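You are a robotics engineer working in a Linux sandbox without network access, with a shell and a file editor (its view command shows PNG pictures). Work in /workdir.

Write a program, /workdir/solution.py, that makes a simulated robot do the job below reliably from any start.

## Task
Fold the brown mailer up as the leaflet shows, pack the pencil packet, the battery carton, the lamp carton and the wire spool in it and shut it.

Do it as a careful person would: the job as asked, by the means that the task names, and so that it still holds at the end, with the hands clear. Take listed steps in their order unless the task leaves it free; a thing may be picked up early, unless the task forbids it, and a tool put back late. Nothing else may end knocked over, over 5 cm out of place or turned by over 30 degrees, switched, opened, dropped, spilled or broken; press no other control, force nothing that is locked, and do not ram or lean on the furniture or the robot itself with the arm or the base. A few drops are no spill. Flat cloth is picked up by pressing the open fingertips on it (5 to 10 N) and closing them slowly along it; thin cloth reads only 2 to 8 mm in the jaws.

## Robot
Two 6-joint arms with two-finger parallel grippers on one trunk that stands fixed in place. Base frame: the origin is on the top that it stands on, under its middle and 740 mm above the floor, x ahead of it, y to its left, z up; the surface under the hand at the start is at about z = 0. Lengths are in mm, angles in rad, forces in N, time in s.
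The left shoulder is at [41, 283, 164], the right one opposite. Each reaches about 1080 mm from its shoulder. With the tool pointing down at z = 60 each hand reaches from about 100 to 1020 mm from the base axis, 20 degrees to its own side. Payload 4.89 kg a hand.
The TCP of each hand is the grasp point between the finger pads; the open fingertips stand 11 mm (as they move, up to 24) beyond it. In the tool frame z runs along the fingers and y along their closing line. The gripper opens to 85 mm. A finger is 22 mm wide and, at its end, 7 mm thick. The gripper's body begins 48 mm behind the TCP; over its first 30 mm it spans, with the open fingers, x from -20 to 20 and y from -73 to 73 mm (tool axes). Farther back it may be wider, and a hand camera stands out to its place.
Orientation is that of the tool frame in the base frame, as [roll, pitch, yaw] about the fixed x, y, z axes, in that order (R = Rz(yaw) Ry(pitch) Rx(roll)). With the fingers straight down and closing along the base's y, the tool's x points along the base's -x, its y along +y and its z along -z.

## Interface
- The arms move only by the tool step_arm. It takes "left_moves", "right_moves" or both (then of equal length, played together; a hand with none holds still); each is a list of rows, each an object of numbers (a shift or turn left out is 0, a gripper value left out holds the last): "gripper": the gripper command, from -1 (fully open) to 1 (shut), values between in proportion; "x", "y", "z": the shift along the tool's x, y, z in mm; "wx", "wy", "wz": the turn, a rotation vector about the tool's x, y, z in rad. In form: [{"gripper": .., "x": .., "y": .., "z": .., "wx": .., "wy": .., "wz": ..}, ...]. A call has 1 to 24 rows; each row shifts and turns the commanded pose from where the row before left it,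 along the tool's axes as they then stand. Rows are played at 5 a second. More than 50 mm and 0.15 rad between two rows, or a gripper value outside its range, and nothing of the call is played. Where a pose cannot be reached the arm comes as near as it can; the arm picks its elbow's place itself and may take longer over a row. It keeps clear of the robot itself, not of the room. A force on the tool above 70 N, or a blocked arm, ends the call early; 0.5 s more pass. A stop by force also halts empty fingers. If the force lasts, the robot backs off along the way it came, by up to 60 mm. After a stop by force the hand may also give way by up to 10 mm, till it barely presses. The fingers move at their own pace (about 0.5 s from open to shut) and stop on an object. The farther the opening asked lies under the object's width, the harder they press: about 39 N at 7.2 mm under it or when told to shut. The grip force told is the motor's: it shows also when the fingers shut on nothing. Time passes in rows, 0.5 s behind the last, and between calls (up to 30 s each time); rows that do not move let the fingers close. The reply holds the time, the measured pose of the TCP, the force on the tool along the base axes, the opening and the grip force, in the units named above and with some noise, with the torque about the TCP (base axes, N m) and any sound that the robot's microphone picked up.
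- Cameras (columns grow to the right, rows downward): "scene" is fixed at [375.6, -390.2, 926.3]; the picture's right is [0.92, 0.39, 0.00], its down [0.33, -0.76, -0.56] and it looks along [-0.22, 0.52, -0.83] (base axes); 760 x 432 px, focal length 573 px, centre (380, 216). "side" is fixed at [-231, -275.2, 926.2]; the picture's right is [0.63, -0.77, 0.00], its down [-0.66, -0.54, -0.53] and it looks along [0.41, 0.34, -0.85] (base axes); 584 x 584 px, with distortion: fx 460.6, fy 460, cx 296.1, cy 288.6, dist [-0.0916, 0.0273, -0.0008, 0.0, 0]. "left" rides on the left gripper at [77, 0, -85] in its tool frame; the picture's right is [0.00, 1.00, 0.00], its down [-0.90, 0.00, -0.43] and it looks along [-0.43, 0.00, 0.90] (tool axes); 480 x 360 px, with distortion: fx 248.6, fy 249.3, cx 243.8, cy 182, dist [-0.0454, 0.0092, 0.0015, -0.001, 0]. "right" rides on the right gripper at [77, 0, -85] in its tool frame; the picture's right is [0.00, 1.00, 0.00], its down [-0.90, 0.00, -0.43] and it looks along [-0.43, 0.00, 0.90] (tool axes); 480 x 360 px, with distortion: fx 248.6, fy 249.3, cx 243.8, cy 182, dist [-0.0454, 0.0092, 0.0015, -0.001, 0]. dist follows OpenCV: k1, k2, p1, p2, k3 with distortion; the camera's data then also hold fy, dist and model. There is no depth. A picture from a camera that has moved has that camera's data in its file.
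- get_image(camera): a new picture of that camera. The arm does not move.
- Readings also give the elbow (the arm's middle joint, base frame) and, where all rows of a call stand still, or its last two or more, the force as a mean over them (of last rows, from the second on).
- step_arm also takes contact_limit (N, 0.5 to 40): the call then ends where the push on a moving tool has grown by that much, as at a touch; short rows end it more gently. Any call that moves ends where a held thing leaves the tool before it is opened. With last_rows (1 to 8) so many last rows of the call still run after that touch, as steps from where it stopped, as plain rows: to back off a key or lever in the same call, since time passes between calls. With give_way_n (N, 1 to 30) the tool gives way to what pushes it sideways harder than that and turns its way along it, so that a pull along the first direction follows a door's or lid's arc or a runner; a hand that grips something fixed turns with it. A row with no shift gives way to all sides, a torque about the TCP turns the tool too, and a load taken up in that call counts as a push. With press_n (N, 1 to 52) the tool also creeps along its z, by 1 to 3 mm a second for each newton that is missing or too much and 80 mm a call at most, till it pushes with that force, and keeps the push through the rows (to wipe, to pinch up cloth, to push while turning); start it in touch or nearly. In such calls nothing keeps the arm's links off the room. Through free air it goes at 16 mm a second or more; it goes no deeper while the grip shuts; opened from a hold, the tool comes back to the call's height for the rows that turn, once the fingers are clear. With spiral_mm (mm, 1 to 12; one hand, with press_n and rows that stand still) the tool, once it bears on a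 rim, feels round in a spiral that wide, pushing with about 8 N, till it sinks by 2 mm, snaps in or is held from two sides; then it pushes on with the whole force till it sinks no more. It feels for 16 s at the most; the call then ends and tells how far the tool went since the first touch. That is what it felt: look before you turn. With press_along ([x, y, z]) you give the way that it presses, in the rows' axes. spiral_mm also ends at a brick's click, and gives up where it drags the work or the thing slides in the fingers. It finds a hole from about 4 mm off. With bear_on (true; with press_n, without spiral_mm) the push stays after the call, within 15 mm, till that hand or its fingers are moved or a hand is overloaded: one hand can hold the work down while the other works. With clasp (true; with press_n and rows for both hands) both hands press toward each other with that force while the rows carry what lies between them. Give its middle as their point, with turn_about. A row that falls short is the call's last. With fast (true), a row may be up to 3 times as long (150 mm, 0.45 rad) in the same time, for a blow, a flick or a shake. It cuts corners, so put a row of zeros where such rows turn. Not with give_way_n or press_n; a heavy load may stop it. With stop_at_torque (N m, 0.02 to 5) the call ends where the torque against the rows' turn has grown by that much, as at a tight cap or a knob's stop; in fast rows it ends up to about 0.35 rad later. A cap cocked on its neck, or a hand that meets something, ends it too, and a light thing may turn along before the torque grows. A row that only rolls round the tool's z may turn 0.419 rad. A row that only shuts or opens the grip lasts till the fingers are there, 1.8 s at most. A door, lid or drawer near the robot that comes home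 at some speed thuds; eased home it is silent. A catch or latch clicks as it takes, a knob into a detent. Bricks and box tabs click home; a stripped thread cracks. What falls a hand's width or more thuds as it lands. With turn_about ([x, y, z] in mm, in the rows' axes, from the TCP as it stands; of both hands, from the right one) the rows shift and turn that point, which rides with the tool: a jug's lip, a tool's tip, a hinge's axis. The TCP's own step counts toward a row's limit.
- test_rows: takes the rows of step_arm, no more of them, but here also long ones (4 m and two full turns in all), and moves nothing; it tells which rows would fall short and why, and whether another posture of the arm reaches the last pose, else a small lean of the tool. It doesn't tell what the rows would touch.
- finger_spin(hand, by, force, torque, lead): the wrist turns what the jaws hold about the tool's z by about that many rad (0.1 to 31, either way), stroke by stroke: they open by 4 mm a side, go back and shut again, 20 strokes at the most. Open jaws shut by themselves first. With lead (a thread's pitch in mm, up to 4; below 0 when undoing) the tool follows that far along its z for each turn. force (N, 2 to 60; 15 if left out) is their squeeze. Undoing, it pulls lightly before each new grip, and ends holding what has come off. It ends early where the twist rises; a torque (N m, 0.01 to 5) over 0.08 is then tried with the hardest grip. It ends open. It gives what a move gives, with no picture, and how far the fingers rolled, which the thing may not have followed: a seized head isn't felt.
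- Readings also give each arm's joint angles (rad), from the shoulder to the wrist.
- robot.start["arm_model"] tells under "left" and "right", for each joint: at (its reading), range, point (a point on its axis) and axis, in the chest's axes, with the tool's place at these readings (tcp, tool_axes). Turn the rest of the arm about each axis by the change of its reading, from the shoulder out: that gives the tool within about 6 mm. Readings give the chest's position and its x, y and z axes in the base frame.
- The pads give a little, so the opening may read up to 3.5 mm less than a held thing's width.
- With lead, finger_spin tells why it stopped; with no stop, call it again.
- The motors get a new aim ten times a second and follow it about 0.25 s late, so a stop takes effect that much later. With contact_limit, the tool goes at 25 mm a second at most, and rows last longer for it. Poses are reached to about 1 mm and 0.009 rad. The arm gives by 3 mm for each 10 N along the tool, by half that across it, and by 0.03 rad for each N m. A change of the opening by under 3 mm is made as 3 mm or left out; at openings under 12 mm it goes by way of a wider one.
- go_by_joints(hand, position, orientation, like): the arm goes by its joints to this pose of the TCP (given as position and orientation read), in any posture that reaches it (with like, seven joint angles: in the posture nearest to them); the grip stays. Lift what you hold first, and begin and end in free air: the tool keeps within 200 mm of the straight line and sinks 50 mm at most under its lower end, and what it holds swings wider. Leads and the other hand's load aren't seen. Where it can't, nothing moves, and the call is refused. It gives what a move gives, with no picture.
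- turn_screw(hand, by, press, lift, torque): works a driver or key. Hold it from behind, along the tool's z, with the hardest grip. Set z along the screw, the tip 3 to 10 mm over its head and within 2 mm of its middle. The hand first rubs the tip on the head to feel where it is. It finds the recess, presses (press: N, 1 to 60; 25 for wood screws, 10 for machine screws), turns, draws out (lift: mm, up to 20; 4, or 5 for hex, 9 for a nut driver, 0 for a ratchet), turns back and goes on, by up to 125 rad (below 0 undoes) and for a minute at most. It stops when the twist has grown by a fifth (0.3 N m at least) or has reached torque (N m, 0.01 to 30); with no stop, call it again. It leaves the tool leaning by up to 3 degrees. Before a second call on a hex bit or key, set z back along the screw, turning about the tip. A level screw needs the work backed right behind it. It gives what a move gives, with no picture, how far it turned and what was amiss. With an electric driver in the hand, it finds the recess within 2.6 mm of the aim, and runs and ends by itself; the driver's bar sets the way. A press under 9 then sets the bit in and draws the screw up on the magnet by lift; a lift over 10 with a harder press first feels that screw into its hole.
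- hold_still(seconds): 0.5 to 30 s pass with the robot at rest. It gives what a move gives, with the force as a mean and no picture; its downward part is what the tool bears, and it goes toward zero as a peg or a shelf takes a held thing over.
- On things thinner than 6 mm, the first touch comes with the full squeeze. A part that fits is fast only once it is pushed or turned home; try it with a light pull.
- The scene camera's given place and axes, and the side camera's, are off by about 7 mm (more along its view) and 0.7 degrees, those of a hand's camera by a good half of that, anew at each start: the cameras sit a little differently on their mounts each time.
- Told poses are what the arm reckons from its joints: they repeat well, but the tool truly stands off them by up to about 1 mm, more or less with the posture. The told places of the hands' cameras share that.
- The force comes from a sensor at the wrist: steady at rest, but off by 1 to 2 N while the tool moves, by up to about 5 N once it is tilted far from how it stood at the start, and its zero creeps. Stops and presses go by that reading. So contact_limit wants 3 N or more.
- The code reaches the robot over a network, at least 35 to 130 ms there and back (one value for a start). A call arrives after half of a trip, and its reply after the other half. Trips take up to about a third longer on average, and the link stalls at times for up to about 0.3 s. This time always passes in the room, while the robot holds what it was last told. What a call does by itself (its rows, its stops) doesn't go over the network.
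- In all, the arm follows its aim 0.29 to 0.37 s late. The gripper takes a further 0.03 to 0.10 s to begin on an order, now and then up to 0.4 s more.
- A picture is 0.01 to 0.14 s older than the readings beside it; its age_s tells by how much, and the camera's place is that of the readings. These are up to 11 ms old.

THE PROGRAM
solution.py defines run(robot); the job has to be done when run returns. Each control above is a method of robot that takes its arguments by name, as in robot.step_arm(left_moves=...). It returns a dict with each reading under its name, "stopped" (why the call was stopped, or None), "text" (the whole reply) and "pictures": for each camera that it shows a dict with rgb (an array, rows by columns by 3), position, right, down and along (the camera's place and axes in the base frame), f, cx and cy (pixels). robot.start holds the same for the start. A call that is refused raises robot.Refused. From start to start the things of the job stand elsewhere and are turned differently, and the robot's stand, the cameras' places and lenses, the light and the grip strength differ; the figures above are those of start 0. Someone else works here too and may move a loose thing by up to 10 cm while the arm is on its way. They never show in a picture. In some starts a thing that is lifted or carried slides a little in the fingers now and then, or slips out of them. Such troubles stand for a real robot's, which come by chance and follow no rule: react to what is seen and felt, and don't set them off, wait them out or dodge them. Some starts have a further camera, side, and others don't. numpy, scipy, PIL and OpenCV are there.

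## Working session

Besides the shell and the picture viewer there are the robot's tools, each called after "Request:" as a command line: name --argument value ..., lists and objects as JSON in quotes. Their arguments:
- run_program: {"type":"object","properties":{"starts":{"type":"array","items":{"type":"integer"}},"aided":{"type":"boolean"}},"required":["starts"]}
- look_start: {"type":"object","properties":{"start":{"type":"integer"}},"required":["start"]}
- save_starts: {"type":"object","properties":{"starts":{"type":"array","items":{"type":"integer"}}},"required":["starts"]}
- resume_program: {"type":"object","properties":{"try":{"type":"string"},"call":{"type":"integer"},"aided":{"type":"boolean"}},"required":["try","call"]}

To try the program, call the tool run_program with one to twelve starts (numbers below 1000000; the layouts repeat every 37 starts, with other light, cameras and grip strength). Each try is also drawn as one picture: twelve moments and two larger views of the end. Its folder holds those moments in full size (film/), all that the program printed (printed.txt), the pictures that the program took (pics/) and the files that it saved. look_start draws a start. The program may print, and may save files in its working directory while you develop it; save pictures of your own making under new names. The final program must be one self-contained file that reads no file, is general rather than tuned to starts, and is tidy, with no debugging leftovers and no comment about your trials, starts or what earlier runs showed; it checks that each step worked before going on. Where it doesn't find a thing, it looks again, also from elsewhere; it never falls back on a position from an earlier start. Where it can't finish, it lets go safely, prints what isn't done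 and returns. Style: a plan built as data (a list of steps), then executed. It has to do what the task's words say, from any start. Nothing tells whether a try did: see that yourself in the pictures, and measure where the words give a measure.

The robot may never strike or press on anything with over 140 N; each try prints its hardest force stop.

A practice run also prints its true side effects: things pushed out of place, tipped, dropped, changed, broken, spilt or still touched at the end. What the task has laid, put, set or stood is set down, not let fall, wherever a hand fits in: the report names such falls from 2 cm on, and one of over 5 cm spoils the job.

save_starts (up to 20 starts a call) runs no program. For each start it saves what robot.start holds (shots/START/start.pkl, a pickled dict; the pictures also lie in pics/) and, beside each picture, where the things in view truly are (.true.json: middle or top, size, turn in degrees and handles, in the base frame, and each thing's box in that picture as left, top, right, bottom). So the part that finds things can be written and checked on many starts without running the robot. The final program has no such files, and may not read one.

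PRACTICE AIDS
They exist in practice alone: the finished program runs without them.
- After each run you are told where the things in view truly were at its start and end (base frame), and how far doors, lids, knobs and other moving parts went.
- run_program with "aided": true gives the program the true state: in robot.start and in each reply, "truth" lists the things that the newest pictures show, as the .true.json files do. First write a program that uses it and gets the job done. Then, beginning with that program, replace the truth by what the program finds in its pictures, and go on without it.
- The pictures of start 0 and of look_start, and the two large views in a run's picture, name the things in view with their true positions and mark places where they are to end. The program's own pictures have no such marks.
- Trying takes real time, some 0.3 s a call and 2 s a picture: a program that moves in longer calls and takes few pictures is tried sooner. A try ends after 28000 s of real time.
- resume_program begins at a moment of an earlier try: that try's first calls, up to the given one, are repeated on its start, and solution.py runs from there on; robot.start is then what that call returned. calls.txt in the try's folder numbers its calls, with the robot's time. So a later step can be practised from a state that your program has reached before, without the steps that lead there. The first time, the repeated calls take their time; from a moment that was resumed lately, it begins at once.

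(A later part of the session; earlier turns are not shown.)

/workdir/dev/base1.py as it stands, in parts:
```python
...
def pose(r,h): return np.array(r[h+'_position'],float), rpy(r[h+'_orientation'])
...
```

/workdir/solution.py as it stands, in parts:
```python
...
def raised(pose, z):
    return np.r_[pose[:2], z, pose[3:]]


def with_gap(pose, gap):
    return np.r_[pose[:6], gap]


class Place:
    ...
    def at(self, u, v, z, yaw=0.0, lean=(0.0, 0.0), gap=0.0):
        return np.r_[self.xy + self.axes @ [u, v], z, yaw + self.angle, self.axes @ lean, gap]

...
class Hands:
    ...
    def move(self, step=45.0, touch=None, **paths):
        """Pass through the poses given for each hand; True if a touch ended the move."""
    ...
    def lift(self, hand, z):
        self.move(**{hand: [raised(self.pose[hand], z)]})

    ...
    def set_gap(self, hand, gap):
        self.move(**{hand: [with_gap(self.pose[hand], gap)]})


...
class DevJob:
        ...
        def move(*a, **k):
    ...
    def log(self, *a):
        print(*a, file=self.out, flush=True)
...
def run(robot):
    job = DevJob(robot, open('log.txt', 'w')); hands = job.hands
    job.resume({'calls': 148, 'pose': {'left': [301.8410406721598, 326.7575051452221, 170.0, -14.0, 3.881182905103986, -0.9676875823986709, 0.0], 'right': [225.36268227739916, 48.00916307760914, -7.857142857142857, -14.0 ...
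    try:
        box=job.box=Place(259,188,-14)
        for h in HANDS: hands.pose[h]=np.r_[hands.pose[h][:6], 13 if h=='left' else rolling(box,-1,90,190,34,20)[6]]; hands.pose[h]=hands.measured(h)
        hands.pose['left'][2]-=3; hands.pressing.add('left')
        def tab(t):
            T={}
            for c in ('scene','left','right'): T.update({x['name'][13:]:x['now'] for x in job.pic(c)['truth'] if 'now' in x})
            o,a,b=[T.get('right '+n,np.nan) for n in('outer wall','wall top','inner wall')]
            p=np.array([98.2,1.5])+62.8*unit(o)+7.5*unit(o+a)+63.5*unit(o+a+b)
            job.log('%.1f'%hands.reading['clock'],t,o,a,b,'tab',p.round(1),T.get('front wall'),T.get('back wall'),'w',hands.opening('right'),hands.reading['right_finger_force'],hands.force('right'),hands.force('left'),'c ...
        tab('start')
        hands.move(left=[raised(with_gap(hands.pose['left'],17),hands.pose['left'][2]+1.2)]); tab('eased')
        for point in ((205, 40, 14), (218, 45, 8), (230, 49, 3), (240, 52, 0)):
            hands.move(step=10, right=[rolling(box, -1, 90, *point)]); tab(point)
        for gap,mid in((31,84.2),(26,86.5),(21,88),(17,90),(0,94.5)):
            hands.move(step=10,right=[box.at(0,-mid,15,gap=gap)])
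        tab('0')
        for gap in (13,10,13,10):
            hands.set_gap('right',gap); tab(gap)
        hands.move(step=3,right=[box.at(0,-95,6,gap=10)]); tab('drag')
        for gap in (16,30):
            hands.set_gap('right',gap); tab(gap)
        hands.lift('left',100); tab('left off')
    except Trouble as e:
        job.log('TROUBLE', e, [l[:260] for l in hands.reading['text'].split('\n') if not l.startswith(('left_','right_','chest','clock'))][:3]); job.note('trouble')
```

```bash
cd /workdir; dev/T 150 . 230
```

```text
== 075_start4
350.9 start 90.4 50.9 39.7 tab [28.4 67.9] None None w 42.0 0.8 [-0.6 -1.8 3.7] [0.4 1.6 6.7] False
352.8 eased 90.4 51.1 39.6 tab [28.4 67.7] None None w 42.0 0.0 [-0.8 -1.7 3.6] [0.5 0.8 6.4] False
354.3 (205, 40, 14) 90.3 66.9 44.9 tab [32.1 43.3] None 90.8 w 43.6 1.9 [-1.2 -2.4 7. ] [0.3 0.5 6. ] False
355.8 (218, 45, 8) 90.1 68.5 62.8 tab [43.5 25. ] None 90.8 w 43.6 3.7 [-1.3 -3. 8.3] [0.4 0.7 6.1] False
359.2 (230, 49, 3) 87.8 84.5 54.0 tab [49.3 19.4] None 89.7 w 37.2 0.8 [0. 0.3 1.8] [0.2 0.5 4.4] False
360.5 (240, 52, 0) 88.8 93.3 58.0 tab [60.4 9. ] None None w 30.4 0.5 [0.6 1.3 2. ] [-0.1 1. 4.5] False
368.1 0 90.0 69.4 110.6 tab [91.2 3.4] None None w 9.2 16.5 [-0.5 -0.4 5.7] [0.6 -0.2 3.8] False
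370.2 13 89.8 69.6 107.5 tab [88. 3.5] None None w 13.6 0.0 [0.2 0.3 0.3] [0.5 0.3 3.7] False
372.2 10 89.9 69.4 108.6 tab [89. 3.5] None None w 11.2 3.8 [0.3 0.2 0.5] [0.2 -0.1 3.7] False
374.1 13 89.7 69.9 105.7 tab [86.3 3.6] None None w 14.0 1.0 [0.6 2. 0.4] [0.5 -0.1 3.3] False
375.4 10 89.8 69.5 107.3 tab [87.6 3.6] None None w 12.4 5.7 [-0.2 -0.2 0.8] [0.1 0.5 3.1] False
377.2 drag 89.8 69.6 107.8 tab [88.3 3.5] None 91.3 w 12.0 5.8 [-0.5 -1.4 7.7] [0. 0.7 3. ] False
379.1 16 89.8 69.6 107.6 tab [88.1 3.5] None 91.3 w 15.6 0.0 [0.1 0.5 0.7] [0.3 0.4 3. ] False
380.6 30 89.8 69.6 107.6 tab [88.1 3.5] None 91.3 w 29.6 0.1 [0.4 0.3 0.7] [0.2 0.6 3.1] False
382.1 left off 89.8 69.6 107.5 tab [88. 3.5] 91.3 91.3 w 29.6 0.1 [0.2 0.3 0.7] [-0.2 0.3 0.3] False
```

```bash
cd /workdir/dev; sed -i 's/\[2\]+1.2)/[2]+2.5)/' ../solution.py; python3 - <<'E'
s=open('../solution.py').read()
s=s.replace("T={}\n","T={x['name'][13:]:x['now'] for x in hands.reading.get('truth',[]) if 'now' in x}\n").replace("('scene','left','right')","('side','scene','left','right')")
open('../solution.py','w').write(s)
E
```

```text
(no output)
```

Request:
resume_program --try "068_start4" --call 190 --aided true

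```text
start 4: the program ran to its end; ended at 382 s after 78 calls; force stops 0; side effects: kit box right inner is still touched; kit box right side is still touched; picture: runs/076_start4/film.png
truly, at the start (base frame, mm): brown mailer middle [49.0, 176.0, 2.0], turned -128.0 degrees; pencil packet middle [215.0, -165.0, 13.0], turned -87.0 degrees; brown mailer inside top [52.0, 174.0, 3.0], turned -128.0 degrees; battery carton middle [153.0, -153.0, 14.0], turned -95.0 degrees; lamp carton middle [90.0, -175.0, 13.0], turned -84.0 degrees; wire spool middle [25.0, -157.0, 14.0], turned -90.0 degrees; mailer leaflet middle [619.0, 70.0, 133.0], turned -91.0 degrees; orange t-shirt middle [359.0, -441.0, 39.0], its own corners (two of the hem, then the upper outer ends) [[419.0, -417.0, 5.0], [368.0, -464.0, 5.0], [251.0, -431.0, 5.0], [334.0, -402.0, 5.0]], the middle of its top edge [343.0, -419.0, 80.0], 17% lying open; calculator middle [620.0, -475.0, 10.0], turned -102.0 degrees; shirt tub middle [340.0, -455.0, 35.0], turned 0.0 degrees; grey work board middle [555.0, 155.0, 700.0], turned -90.0 degrees; tower base middle [555.0, 155.0, 708.0], turned -90.0 degrees; small generator middle [475.0, 43.0, 723.0], turned 90.0 degrees; brown mailer left lid wing middle [259.0, 151.0, 2.0], turned to 0.0 degrees (shut 90.0, open 0.0); rotor hub middle [475.0, -15.0, 701.0], turned -90.0 degrees; brown mailer tuck flap middle [257.0, 12.0, 2.0], turned to -0.0 degrees (shut 90.0, open 0.0)
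truly, at the end (base frame, mm): brown mailer middle [256.0, 180.0, 2.0], turned -103.0 degrees; pencil packet middle [215.0, -165.0, 13.0], turned -87.0 degrees; brown mailer inside top [260.0, 179.0, 3.0], turned -103.0 degrees; battery carton middle [153.0, -153.0, 14.0], turned -95.0 degrees; lamp carton middle [90.0, -175.0, 13.0], turned -84.0 degrees; wire spool middle [25.0, -157.0, 14.0], turned -90.0 degrees; brown mailer right inner wall middle [237.0, 99.0, 38.0], turned to 90.8 degrees (shut 90.0, open 0.0); brown mailer right outer wall middle [233.0, 83.0, 33.0], turned to 88.8 degrees (shut 90.0, open 0.0); brown mailer right wall top middle [234.0, 86.0, 66.0], turned to 70.9 degrees (shut 90.0, open 0.0); brown mailer right front ear middle [198.0, 96.0, 35.0], turned to 89.3 degrees (shut 90.0, open 0.0); brown mailer left lid wing middle [363.0, 268.0, 120.0], turned to 0.2 degrees (shut 90.0, open 0.0); brown mailer left back ear middle [316.0, 270.0, 35.0], turned to 74.3 degrees (shut 90.0, open 0.0); brown mailer left front ear middle [243.0, 288.0, 35.0], turned to 74.4 degrees (shut 90.0, open 0.0); brown mailer back wall middle [317.0, 165.0, 33.0], turned to 82.7 degrees (shut 90.0, open 0.0); brown mailer front wall middle [195.0, 194.0, 33.0], turned to 82.8 degrees (shut 90.0, open 0.0); brown mailer left outer wall middle [286.0, 306.0, 2.0], turned to 0.1 degrees (shut 90.0, open 0.0)
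truly, parts that move: brown mailer left lid wing turns from 90 (shut) to 0 (open) degrees: 0 at the start, 0 to 0.2 on the way, 0.2 at the end; brown mailer tuck flap turns from 90 (shut) to 0 (open) degrees: -0 at the start, -0 to -0 on the way, -0 at the end; brown mailer right wall top turns from 90 (shut) to 0 (open) degrees: 50.9 at the start, 50.9 to 98.8 on the way, 70.9 at the end; brown mailer right inner wall turns from 90 (shut) to 0 (open) degrees: 39.7 at the start, 35.2 to 110.5 on the way, 90.8 at the end; brown mailer right outer wall turns from 90 (shut) to 0 (open) degrees: 90.4 at the start, 88.7 to 90.4 on the way, 88.8 at the end; brown mailer left front ear turns from 90 (shut) to 0 (open) degrees: 80.1 at the start, 74.4 to 83 on the way, 74.4 at the end; brown mailer left back ear turns from 90 (shut) to 0 (open) degrees: 80 at the start, 74.3 to 82.8 on the way, 74.3 at the end; brown mailer right front ear turns from 90 (shut) to 0 (open) degrees: 90 at the start, 89.3 to 90 on the way, 89.3 at the end
```

```bash
cd /workdir; dev/T 150 . 230
```

```text
== 076_start4
350.9 start 90.4 50.9 39.7 tab [28.4 67.9] None None w 42.0 0.8 [-0.6 -1.8 3.7] [0.4 1.6 6.7] False
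352.3 eased 90.4 51.0 39.6 tab [28.4 67.9] None None w 42.0 0.6 [-0.6 -1.9 3.8] [-0.3 0.8 3.6] False
354.8 (205, 40, 14) 90.4 75.9 35.2 tab [31.4 42.8] None None w 42.0 0.6 [-0.4 -0.3 2.9] [0. 1.2 4.4] False
357.0 (218, 45, 8) 89.1 89.7 37.3 tab [40.4 27. ] None None w 39.2 0.6 [-0.3 0.7 2.2] [-0.2 0.6 4.7] False
358.4 (230, 49, 3) 90.0 98.6 41.4 tab [50. 14.5] None None w 36.4 0.1 [0. 1.1 2.6] [-0.2 0.6 4.8] False
359.8 (240, 52, 0) 89.9 98.8 53.1 tab [60.9 7.2] None None w 30.8 0.9 [0.3 1.6 2.9] [-0.1 1. 4.9] False
367.6 0 90.0 69.6 110.4 tab [91.2 3.4] None None w 9.2 16.8 [-0.3 -1.8 4.4] [0.1 0.2 4.7] False
369.8 13 89.9 69.4 109.3 tab [89.7 3.5] None None w 13.2 0.0 [0. 0.6 0.2] [0.1 0. 4.6] False
371.8 10 89.9 69.4 109.3 tab [89.7 3.5] None None w 10.8 0.9 [-0.1 -0.8 0.5] [0.1 0.1 4.7] False
373.2 13 89.9 69.4 109.2 tab [89.6 3.5] None None w 13.6 0.0 [0.2 0.6 0.5] [-0.1 0.1 4.6] False
374.5 10 89.9 69.3 109.3 tab [89.6 3.5] None None w 10.8 1.9 [-0.1 0.3 0.5] [-0.1 -0.1 4.5] False
376.5 drag 89.9 69.3 109.3 tab [89.6 3.5] None 91.2 w 10.8 2.6 [-0.1 0.2 4.3] [0.1 -0.3 4.2] False
378.1 16 89.7 69.9 105.8 tab [86.4 3.6] None 91.2 w 16.0 0.8 [0.5 1.8 0.1] [0.4 -0.1 4.2] False
379.7 30 89.7 70.0 105.7 tab [86.4 3.6] None 91.3 w 30.0 0.1 [0.3 0.2 0.6] [0.2 -0.5 4.1] False
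381.3 left off 88.8 70.9 90.8 tab [71.3 7. ] 82.8 82.7 w 30.4 0.1 [0.4 0.4 0.6] [0.1 0.3 -0.4] False
```

```bash
cd /workdir; for r in 050 053; do echo $r; grep -h -B14 -A1 "^[0-9.]* \(7\|6\) " runs/${r}*/log.txt | sed 's/  */ /g; s/ t0//' | cut -c1-150 ; done; grep -n "def sink_side" -A8 runs/050*/solution.py 2>/dev/null; ls runs/050*
```

```text
050
313.0 low (260 195 2|-14) rwt=99 riw=51 row=90 rfe=90 rbe=90 lbe=79 lfe=80 L[0 1 5] R[0 1 2] 
314.2 31 (260 195 2|-14) riw=57 row=90 rwt=99 rfe=90 rbe=90 lbe=79 lfe=80 L[1 1 5] R[0 0 1] 
315.2 26 (260 194 2|-14) riw=62 row=90 rwt=98 rfe=90 rbe=90 lbe=78 lfe=79 L[0 0 6] R[1 2 0]w26.7/4 
316.9 21 (259 193 2|-14) riw=75 row=89 rwt=89 rfe=90 rbe=90 lbe=76 lfe=77 low=1 L[0 0 6] R[1 3 2]w23.1/8 
318.6 17 (260 194 2|-14) riw=92 row=89 rwt=78 rbe=90 rfe=89 lfe=76 lbe=74 L[0 0 1] R[2 1 3]w18.3/6 
320.3 13 (260 193 2|-14) riw=103 row=90 rwt=72 rbe=90 rfe=90 lfe=75 lbe=74 L[0 0 1] R[0 0 4]w14.4/5 
321.9 7 (261 194 2|-14) riw=106 row=90 rwt=74 rbe=90 rfe=90 lfe=75 lbe=74 L[0 0 1] R[1 0 2]w9.3/14 
327.7 0 (260 194 2|-14) riw=106 row=90 rwt=74 rbe=90 rfe=90 lfe=75 lbe=74 L[0 0 1] R[1 0 2]w9.3/14 
053
395.0 (70, 138, 29, 28, 40) (247 63 2|-18) rwt=85 riw=96 row=90 rfe=90 liw=22 lwt=5 rbe=90 low=81 lfe=89 lbe=89 L[0 1 2] R[ 0 -2 14]w9.6/44 
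396.4 (82, 154, 33, 28, 42) (247 63 2|-18) rwt=85 riw=96 row=90 lwt=11 liw=30 rfe=90 rbe=90 low=90 lfe=90 lbe=90 L[0 3 2] R[ 0 -2 14]w9.6/45 
398.3 (90, 170, 33, 27) (247 63 2|-18) rwt=85 riw=96 row=90 lwt=21 liw=36 rfe=90 rbe=90 low=90 lfe=90 lbe=90 L[0 2 6] R[-1 -1 13]w9.6/45 
399.5 (90, 190, 34, 20) (247 63 2|-18) rwt=85 lwt=51 riw=96 row=90 liw=38 rfe=90 rbe=90 low=90 lfe=90 lbe=90 L[-1 1 5] R[ 0 0 13]w9.6/44 
CHECK lraised call 183
400.7 (205, 40, 14) (247 63 2|-18) lwt=80 rwt=85 riw=96 row=90 liw=34 rfe=90 rbe=90 low=90 lfe=90 lbe=90 L[0 1 5] R[-1 -2 15]w9.6/45 
401.9 (218, 45, 8) (247 63 2|-18) lwt=98 rwt=85 riw=96 row=90 liw=31 low=90 rfe=90 rbe=90 lfe=90 lbe=90 L[0 0 3] R[ 0 -1 14]w9.6/44 
402.9 (230, 49, 3) (247 63 2|-18) rwt=85 lwt=98 riw=96 row=90 liw=42 low=89 rfe=90 rbe=90 lfe=90 lbe=90 L[ 1 -1 3] R[ 0 -1 14]w9.6/45 
403.9 (240, 52, 0) (247 63 2|-18) rwt=85 lwt=98 liw=53 riw=96 row=90 low=89 lfe=90 rfe=90 rbe=90 lbe=90 L[-1 -1 3] R[ 0 -1 13]w9.6/45 
405.1 31 (247 63 2|-18) liw=59 rwt=85 low=89 riw=96 row=90 lwt=98 lfe=89 lbe=89 rfe=90 rbe=90 L[ 0 -1 2] R[ 1 -1 14]w9.6/45 
406.8 26 (247 64 2|-18) liw=63 rwt=85 low=89 riw=96 row=90 lwt=98 lfe=89 lbe=89 rfe=90 rbe=90 L[ 0 -4 1] R[ 0 0 14]w9.6/45 
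411.1 21 (247 64 2|-18) liw=84 low=89 rwt=85 riw=95 row=90 lwt=82 lfe=89 lbe=89 rfe=90 rbe=90 L[0 0 1] R[ 2 2 12]w9.6/45 
412.8 17 (247 64 2|-18) liw=95 low=89 rwt=85 riw=95 row=90 lwt=76 lfe=90 lbe=90 rfe=90 rbe=90 L[-1 -2 0]w17.7/7 R[ 1 2 12]w9.6/45 
414.5 13 (247 64 2|-18) liw=104 low=90 rwt=85 riw=95 row=90 lwt=71 lfe=90 lbe=90 rfe=90 rbe=90 L[-1 -4 0]w14.4/6 R[ 1 2 13]w9.6/45 
415.5 6 (247 63 2|-18) liw=108 low=90 rwt=85 riw=95 row=90 lwt=72 lfe=90 lbe=90 rfe=90 rbe=90 L[-1 -4 0]w9.3/21 R[ 0 0 13]w9.6/45 
422.7 pressed (247 63 2|-18) rwt=85 riw=95 row=90 lwt=95 rfe=90 rbe=90 liw=86 low=90 lfe=90 lbe=90 L[-6 1 31] R[ 1 1 12]w9.6/45 ['heard: click, click'
453:def sink_side(job, hand):
454-    hands, box, side = job.hands, job.box, SIDE[hand]
455-    hands.move(step=10, **{hand: [rolling(box, side, 90, *point) for point in ((210, 38, 13), (222, 44, 7), (232, 49, 3), (240, 52, 0))]})
456-    job.note('low')
457-    for gap in (31, 26, 21, 17, 13, 7, 0):
458-        hands.move(step=10, **{hand: [box.at(0, side * (99.7 - max(gap, 10.5) / 2), 15, gap=gap)]}); job.note(str(gap))
459-
460-
461-def come_out(job):
calls.txt
film
film.png
log.txt
pics
printed.txt
r1.pkl
r1.png
rolled.state
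solution.py
```

```bash
cd /workdir/dev; python3 - <<'E'
s=open('../solution.py').read()
a=s.index("        for gap in (13,10,13,10)"); b=s.index("    except Trouble as e:\n        job.log('TROUBLE'")
s=s[:a]+'''        hands.set_gap('right',13)
        hands.move(left=[raised(with_gap(hands.pose['left'],25),hands.pose['left'][2]+2.5)]); tab('eased')
        for gap in (9,13,9):
            hands.set_gap('right',gap); tab(gap)
        hands.move(step=3,right=[box.at(0,-95,6,gap=9)]); tab('drag')
        hands.move(step=3,right=[box.at(0,-95,16,gap=13)]); hands.set_gap('right',6); tab('6')
        hands.move(step=3,right=[box.at(0,-95,2,gap=6)]); tab('drag')
        hands.move(step=3,right=[box.at(0,-95,8,gap=6)])
        for gap in (16,30):
            hands.set_gap('right',gap); tab(gap)
        hands.lift('left',100); tab('left off')
'''+s[b:]
s=s.replace("; tab(point)","")
open('../solution.py','w').write(s)
E
```

```text
(no output)
```

Request:
resume_program --try "068_start4" --call 190 --aided true

```text
start 4: the program ran to its end; ended at 389 s after 75 calls; force stops 0; side effects: none; picture: runs/077_start4/film.png
truly, at the start (base frame, mm): brown mailer middle [49.0, 176.0, 2.0], turned -128.0 degrees; pencil packet middle [215.0, -165.0, 13.0], turned -87.0 degrees; brown mailer inside top [52.0, 174.0, 3.0], turned -128.0 degrees; battery carton middle [153.0, -153.0, 14.0], turned -95.0 degrees; lamp carton middle [90.0, -175.0, 13.0], turned -84.0 degrees; wire spool middle [25.0, -157.0, 14.0], turned -90.0 degrees; mailer leaflet middle [619.0, 70.0, 133.0], turned -91.0 degrees; orange t-shirt middle [359.0, -441.0, 39.0], its own corners (two of the hem, then the upper outer ends) [[419.0, -417.0, 5.0], [368.0, -464.0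, 5.0], [251.0, -431.0, 5.0], [334.0, -402.0, 5.0]], the middle of its top edge [343.0, -419.0, 80.0], 17% lying open; calculator middle [620.0, -475.0, 10.0], turned -102.0 degrees; shirt tub middle [340.0, -455.0, 35.0], turned 0.0 degrees; grey work board middle [555.0, 155.0, 700.0], turned -90.0 degrees; tower base middle [555.0, 155.0, 708.0], turned -90.0 degrees; small generator middle [475.0, 43.0, 723.0], turned 90.0 degrees; brown mailer left lid wing middle [259.0, 151.0, 2.0], turned to 0.0 degrees (shut 90.0, open 0.0); rotor hub middle [475.0, -15.0, 701.0], turned -90.0 degrees; brown mailer tuck flap middle [257.0, 12.0, 2.0], turned to -0.0 degrees (shut 90.0, open 0.0)
truly, at the end (base frame, mm): brown mailer middle [259.0, 188.0, 2.0], turned -104.0 degrees; pencil packet middle [215.0, -165.0, 13.0], turned -87.0 degrees; brown mailer inside top [262.0, 187.0, 3.0], turned -104.0 degrees; battery carton middle [153.0, -153.0, 14.0], turned -95.0 degrees; lamp carton middle [90.0, -175.0, 13.0], turned -84.0 degrees; wire spool middle [25.0, -157.0, 14.0], turned -90.0 degrees; brown mailer right outer wall middle [235.0, 92.0, 33.0], turned to 89.6 degrees (shut 90.0, open 0.0); brown mailer right inner wall middle [237.0, 99.0, 35.0], turned to 98.5 degrees (shut 90.0, open 0.0); brown mailer right front ear middle [205.0, 103.0, 31.0], turned to 89.5 degrees (shut 90.0, open 0.0); brown mailer right wall top middle [236.0, 95.0, 65.0], turned to 80.7 degrees (shut 90.0, open 0.0); brown mailer left lid wing middle [352.0, 279.0, 122.0], turned to 0.2 degrees (shut 90.0, open 0.0); brown mailer left front ear middle [251.0, 295.0, 31.0], turned to 73.4 degrees (shut 90.0, open 0.0); brown mailer left back ear middle [315.0, 279.0, 32.0], turned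 to 75.2 degrees (shut 90.0, open 0.0); brown mailer back wall middle [316.0, 174.0, 33.0], turned to 89.9 degrees (shut 90.0, open 0.0); brown mailer front wall middle [202.0, 202.0, 33.0], turned to 91.2 degrees (shut 90.0, open 0.0); brown mailer right lid wing middle [300.0, 64.0, 122.0], turned to 0.2 degrees (shut 90.0, open 0.0)
truly, parts that move: brown mailer left lid wing turns from 90 (shut) to 0 (open) degrees: 0 at the start, 0 to 0.2 on the way, 0.2 at the end; brown mailer tuck flap turns from 90 (shut) to 0 (open) degrees: -0 at the start, -0 to -0 on the way, -0 at the end; brown mailer right wall top turns from 90 (shut) to 0 (open) degrees: 50.9 at the start, 50.9 to 99.4 on the way, 80.7 at the end; brown mailer right inner wall turns from 90 (shut) to 0 (open) degrees: 39.7 at the start, 35.8 to 110.2 on the way, 98.5 at the end; brown mailer right outer wall turns from 90 (shut) to 0 (open) degrees: 90.4 at the start, 89 to 90.4 on the way, 89.6 at the end; brown mailer left front ear turns from 90 (shut) to 0 (open) degrees: 80.1 at the start, 73.4 to 80.5 on the way, 73.4 at the end; brown mailer left back ear turns from 90 (shut) to 0 (open) degrees: 80 at the start, 75.2 to 80.3 on the way, 75.2 at the end; brown mailer right front ear turns from 90 (shut) to 0 (open) degrees: 90 at the start, 89.5 to 90 on the way, 89.5 at the end
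```

```bash
cd /workdir; dev/T 150 . 230
```

```text
== 077_start4
350.9 start 90.4 50.9 39.7 tab [28.4 67.9] None None w 42.0 0.8 [-0.6 -1.8 3.7] [0.4 1.6 6.7] False
352.3 eased 90.4 51.0 39.6 tab [28.4 67.9] None None w 42.0 0.6 [-0.6 -1.9 3.8] [-0.3 0.8 3.6] False
366.7 0 90.0 69.8 110.2 tab [91.2 3.4] None None w 9.2 15.4 [0.6 -1.1 4.6] [0.7 0.2 4.6] False
369.7 eased 89.9 69.3 109.4 tab [89.7 3.5] None None w 13.6 0.2 [0. 0.6 0.7] [0. 0.7 1.6] False
371.2 9 89.9 69.2 109.5 tab [89.8 3.5] None None w 10.4 2.3 [-0.2 -0.4 0.5] [0. 0.8 3. ] False
373.2 13 89.9 69.3 109.4 tab [89.7 3.5] None None w 13.2 0.1 [0.1 0.7 0.5] [0. 0.9 3.4] False
374.6 9 89.9 69.3 109.5 tab [89.9 3.5] None None w 10.4 3.6 [-0.2 0.8 0.4] [-0.1 0.8 3.7] False
376.6 drag 89.9 69.3 109.6 tab [90. 3.5] 90.9 None w 10.4 3.4 [-0.1 -0.2 5.8] [-0.1 1.1 4.3] False
379.7 6 90.0 70.4 109.7 tab [91.2 3.3] None None w 9.2 13.6 [0. 0.3 -0.2] [0. 0.8 4.3] False
382.5 drag 90.0 80.7 99.6 tab [91.1 2. ] None 89.9 w 9.2 8.1 [0. -0.9 11. ] [0. 0.5 4.6] True
385.3 16 89.6 80.7 98.5 tab [89.9 2.1] None 89.9 w 15.6 0.1 [0.2 0.3 0.3] [0.1 0.1 4.3] True
386.9 30 89.6 80.7 98.5 tab [89.9 2.1] None 89.9 w 30.0 0.0 [0.3 0.4 0.2] [0. 0.2 4.2] True
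388.4 left off 89.6 80.7 98.5 tab [89.9 2.1] 91.2 89.9 w 29.6 0.1 [0.4 0.2 0.3] [0.5 -0.1 -0.2] True
```

```bash
cd /workdir; ls; ls dev; wc -l dev/*.py; cat dev/mk; cat dev/T
```

```text
dev
pics
runs
shots
solution.py
start0
tmp
L
S
T
b1
base0.py
base1.py
cam.py
devjob.py
dry.py
harness.py
kin.py
localsim.py
mk
mont.py
motion.py
reach.py
steps.py
t0.py
t1.py
t10.py
t11.py
t12.py
t13.py
t14.py
t15.py
t16.py
t17.py
t18.py
t19.py
t2.py
t20.py
t21.py
t3.py
t4.py
t5.py
t6.py
t7.py
t8.py
t9.py
   31 dev/base0.py
   57 dev/base1.py
   12 dev/cam.py
   77 dev/devjob.py
   29 dev/dry.py
   18 dev/harness.py
   38 dev/kin.py
  258 dev/localsim.py
    6 dev/mont.py
  221 dev/motion.py
   24 dev/reach.py
  573 dev/steps.py
   11 dev/t0.py
    7 dev/t1.py
    6 dev/t10.py
    9 dev/t11.py
   12 dev/t12.py
   17 dev/t13.py
   12 dev/t14.py
   13 dev/t15.py
   15 dev/t16.py
   15 dev/t17.py
    7 dev/t18.py
    8 dev/t19.py
    7 dev/t2.py
   10 dev/t20.py
    6 dev/t21.py
    9 dev/t3.py
   13 dev/t4.py
    5 dev/t5.py
   17 dev/t6.py
   11 dev/t7.py
   11 dev/t8.py
    6 dev/t9.py
 1571 total
#!/bin/bash
# usage: mk [run-number state-name] < body of run()
cd /workdir/dev; { cat motion.py steps.py devjob.py; echo; echo; echo 'def run(robot):'; echo "    job = DevJob(robot, open('log.txt', 'w')); hands = job.hands"
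if [ -n "$1" ]; then echo "    job.resume($(cat ../runs/$1*/$2.state))"; fi
echo '    try:'; sed 's/^/        /'; echo '    except Trouble as e:'; echo "        job.log('TROUBLE', e, [l[:260] for l in hands.reading['text'].split('\\n') if not l.startswith(('left_','right_','chest','clock'))][:3]); job.note('trouble')"; } > ../solution.py
#!/bin/bash
# T [n] : compact log of the newest run(s)
for d in /workdir/runs/$(ls /workdir/runs | tail -1 | cut -c1-3)*; do echo "== $(basename $d)"; grep -v "CHECK\|==" $d/log.txt | grep "${2:-.}" | tail -${1:-30} | sed 's/  */ /g; s/ t0)/)/; s/\[ /[/g' | cut -c1-${3:-170}; done
```

```bash
cd /workdir; cat dev/motion.py
```

```text
import re

import cv2
import numpy as np

HANDS = ('left', 'right')
OPEN = 85.0


class Trouble(Exception):
    """A step did not go as planned."""


# ---------------------------------------------------------------- poses

def turn(vector):
    """Rotation matrix of a rotation vector in degrees."""
    return cv2.Rodrigues(np.radians(np.array(vector, float)))[0]


def turn_vector(matrix):
    return cv2.Rodrigues(matrix)[0].ravel()


def unit(angle):
    return np.array([np.cos(np.radians(angle)), np.sin(np.radians(angle))])


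def wrap(angle, period=360.0):
    return (angle + period / 2) % period - period / 2


def tip_length(gap):
    """How far the fingertips stand beyond the TCP at this opening."""
    return np.sqrt(57.5 ** 2 - (gap / 2 - 5.7) ** 2) - 33.3


def attitude(pose):
    """Tool axes of a pose: [x, y, z of the fingertips, yaw, lean to x, lean to y, opening]."""
    return turn([-pose[5], pose[4], 0]) @ turn([0, 0, pose[3]]) @ np.diag([-1.0, 1.0, -1.0])


def tool_frame(pose):
    axes = attitude(pose)
    return pose[:3] - tip_length(pose[6]) * axes[:, 2], axes


def raised(pose, z):
    return np.r_[pose[:2], z, pose[3:]]


def with_gap(pose, gap):
    return np.r_[pose[:6], gap]


class Place:
    """A frame on the table; for the mailer, u points to the lid and v to the left."""

    def __init__(self, x, y, angle):
        self.xy = np.array([x, y], float)
        self.angle = float(angle)
        self.axes = turn([0, 0, angle])[:2, :2]

    def at(self, u, v, z, yaw=0.0, lean=(0.0, 0.0), gap=0.0):
        return np.r_[self.xy + self.axes @ [u, v], z, yaw + self.angle, self.axes @ lean, gap]

    def local(self, point):
        return self.axes.T @ (np.asarray(point)[:2] - self.xy)

    def shifted(self, u, v, turned=0.0):
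        return Place(*(self.xy + self.axes @ [u, v]), self.angle + turned)

    def toward(self, other, share):
        return Place(*(self.xy + share * (other.xy - self.xy)), self.angle + share * (other.angle - self.angle))


TABLE = Place(0, 0, 0)


# ---------------------------------------------------------------- the two hands

class Hands:
    """Moves the hands through lists of poses and keeps track of where they were sent."""

    def __init__(self, robot):
        self.robot = robot
        self.reading = robot.start
        self.heard = ''
        self.pressing = set()
        self.carrying = False
        self.strength = {}
        self.pose = {hand: np.r_[np.zeros(6), OPEN] for hand in HANDS}
        for hand in HANDS:
            self.pose[hand] = self.measured(hand)

    def measured(self, hand):
        roll, pitch, yaw = np.degrees(self.reading[hand + '_orientation'])
        axes = turn([0, 0, yaw]) @ turn([0, pitch, 0]) @ turn([roll, 0, 0])
        back = -axes[:, 2]
        lean = back[:2] * np.degrees(1 / np.sinc(np.arccos(min(back[2], 1.0)) / np.pi))
        camera = turn([lean[1], -lean[0], 0]) @ -axes[:, 0]
        old = self.pose[hand]
        yaw = old[3] + wrap(np.degrees(np.arctan2(camera[1], camera[0])) - old[3])
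        return np.r_[self.reading[hand + '_position'] - tip_length(old[6]) * back, yaw, lean, old[6]]

    def force(self, hand):
        return np.array(self.reading[hand + '_force'])

    def opening(self, hand):
        return self.reading[hand + '_gripper_width']

    def move(self, step=45.0, touch=None, **paths):
        """Pass through the poses given for each hand; True if a touch ended the move."""
        self.pressing -= set(paths)
        tracks = {hand: [self.pose[hand]] for hand in paths}
        for goals in zip(*paths.values()):
            count = max(self.rows_needed(tracks[hand][-1], goal, step) for hand, goal in zip(paths, goals))
            for hand, goal in zip(paths, goals):
                tracks[hand] += list(np.linspace(tracks[hand][-1], goal, count + 1)[1:])
        rows = {hand: [self.row(a, b) for a, b in zip(track, track[1:])] for hand, track in tracks.items()}
        total = len(next(iter(rows.values())))
        for first in range(0, total, 24):
            last = min(first + 24, total)
            call = {hand + '_moves': rows[hand][first:last] for hand in rows}
            if touch:
                call['contact_limit'] = touch
            self.reading = self.robot.step_arm(**call)
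            self.heard += self.reading['text']
            for hand in rows:
                self.pose[hand] = tracks[hand][last]
            stopped = self.reading['stopped']
            if stopped:
                done = first + int((re.findall(r'row (\d+)', stopped) or [1])[0])
                for hand in rows:
                    self.pose[hand] = tracks[hand][min(done, total)]
                let_go = 'left the tool' in stopped
                harmless = not self.carrying if let_go else bool(touch)
                self.after_stop(harmless)
                if not harmless:
                    raise Trouble(stopped)
                if not let_go:
                    return True
                return self.move(step, touch, **{hand: track[min(done, total):] for hand, track in tracks.items()})
            for hand in rows:
                if self.is_astray(hand):
                    self.pose[hand] = self.measured(hand)
                    raise Trouble(f'the {hand} hand fell short of its pose')
        return False

    def after_stop(self, press_again):
        """A stop leaves both hands where they are; one that held the work down takes up its push again."""
        holding = {hand: [self.pose[hand]] for hand in self.pressing}
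        for hand in HANDS:
            self.pose[hand] = self.measured(hand)
        self.pressing = set()
        if holding and press_again:
            self.move(step=4, **holding)
            self.pressing = set(holding)

    def is_astray(self, hand):
        miss = np.linalg.norm(self.measured(hand)[:3] - self.pose[hand][:3])
        return miss > 12 + 0.4 * np.linalg.norm(self.force(hand)) or f'{hand} hand out of reach' in self.reading['text']

    @staticmethod
    def rows_needed(start, goal, step):
        change = goal - start
        angle = np.hypot(abs(change[3]), np.linalg.norm(change[4:6]))
        length = np.linalg.norm(change[:3])
        longest = length + 0.43 * angle + 0.3 * abs(change[6])
        return int(np.ceil(max(1, length / step, longest / 49, angle / min(7.0, 0.5 * step))))

    @staticmethod
    def row(start, goal):
        (p0, r0), (p1, r1) = tool_frame(start), tool_frame(goal)
        values = np.r_[r0.T @ (p1 - p0), turn_vector(r0.T @ r1)]
        row = dict(zip(('x', 'y', 'z', 'wx', 'wy', 'wz'), map(float, values)))
        row['gripper'] = float(np.clip(1 - goal[6] / 42.6, -1, 1))
        return row

    def travel(self, over, **goals):
        """Go up to a height, across, and down to the goals."""
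        paths = {}
        for hand, goal in goals.items():
            now = self.pose[hand]
            paths[hand] = [raised(now, max(now[2], over)), raised(goal, max(goal[2], over)), goal]
        self.move(**paths)

    def lift(self, hand, z):
        self.move(**{hand: [raised(self.pose[hand], z)]})

    def press(self, hand, force=20.0, brace=(0.0, 0.0)):
        """Lower the fingertips onto the card till they hold it down; gives the height they are sent to."""
        pose, zero = self.pose[hand], self.force(hand)
        corner = resting(raised(pose, 0))[2]
        self.move(step=8, **{hand: [raised(pose, corner + 9), raised(pose, corner + 1)]})
        for tolerance in (3.5, 3.5, 4, 5, 7, 10):
            excess = self.force(hand) - zero - (*brace, force)
            if np.linalg.norm(excess) < tolerance:
                self.pressing.add(hand)
                return self.pose[hand][2] - corner
            self.move(step=3, **{hand: [self.pose[hand] + np.r_[excess / (5, 5, 2.8), np.zeros(4)]]})
        raise Trouble('the card could not be held down')

    def try_grip(self):
        """Learn how hard the fingers squeeze, by shutting them on nothing."""
        self.move(**{hand: [with_gap(self.pose[hand], 0)] * 2 for hand in HANDS})
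        self.strength = {hand: self.reading[hand + '_finger_force'] for hand in HANDS}

    def grip(self, hand, least, most):
        """Shut the fingers firmly on something whose thickness lies in this range."""
        for _ in range(3):
            self.set_gap(hand, 0)
            width = self.opening(hand)
            if self.reading[hand + '_finger_force'] > 0.8 * self.strength[hand]:
                break
            self.set_gap(hand, width + 18)
        if not least <= self.opening(hand) <= most:
            raise Trouble(f'the {hand} fingers shut to {width:.0f} mm')

    def set_gap(self, hand, gap):
        self.move(**{hand: [with_gap(self.pose[hand], gap)]})
```

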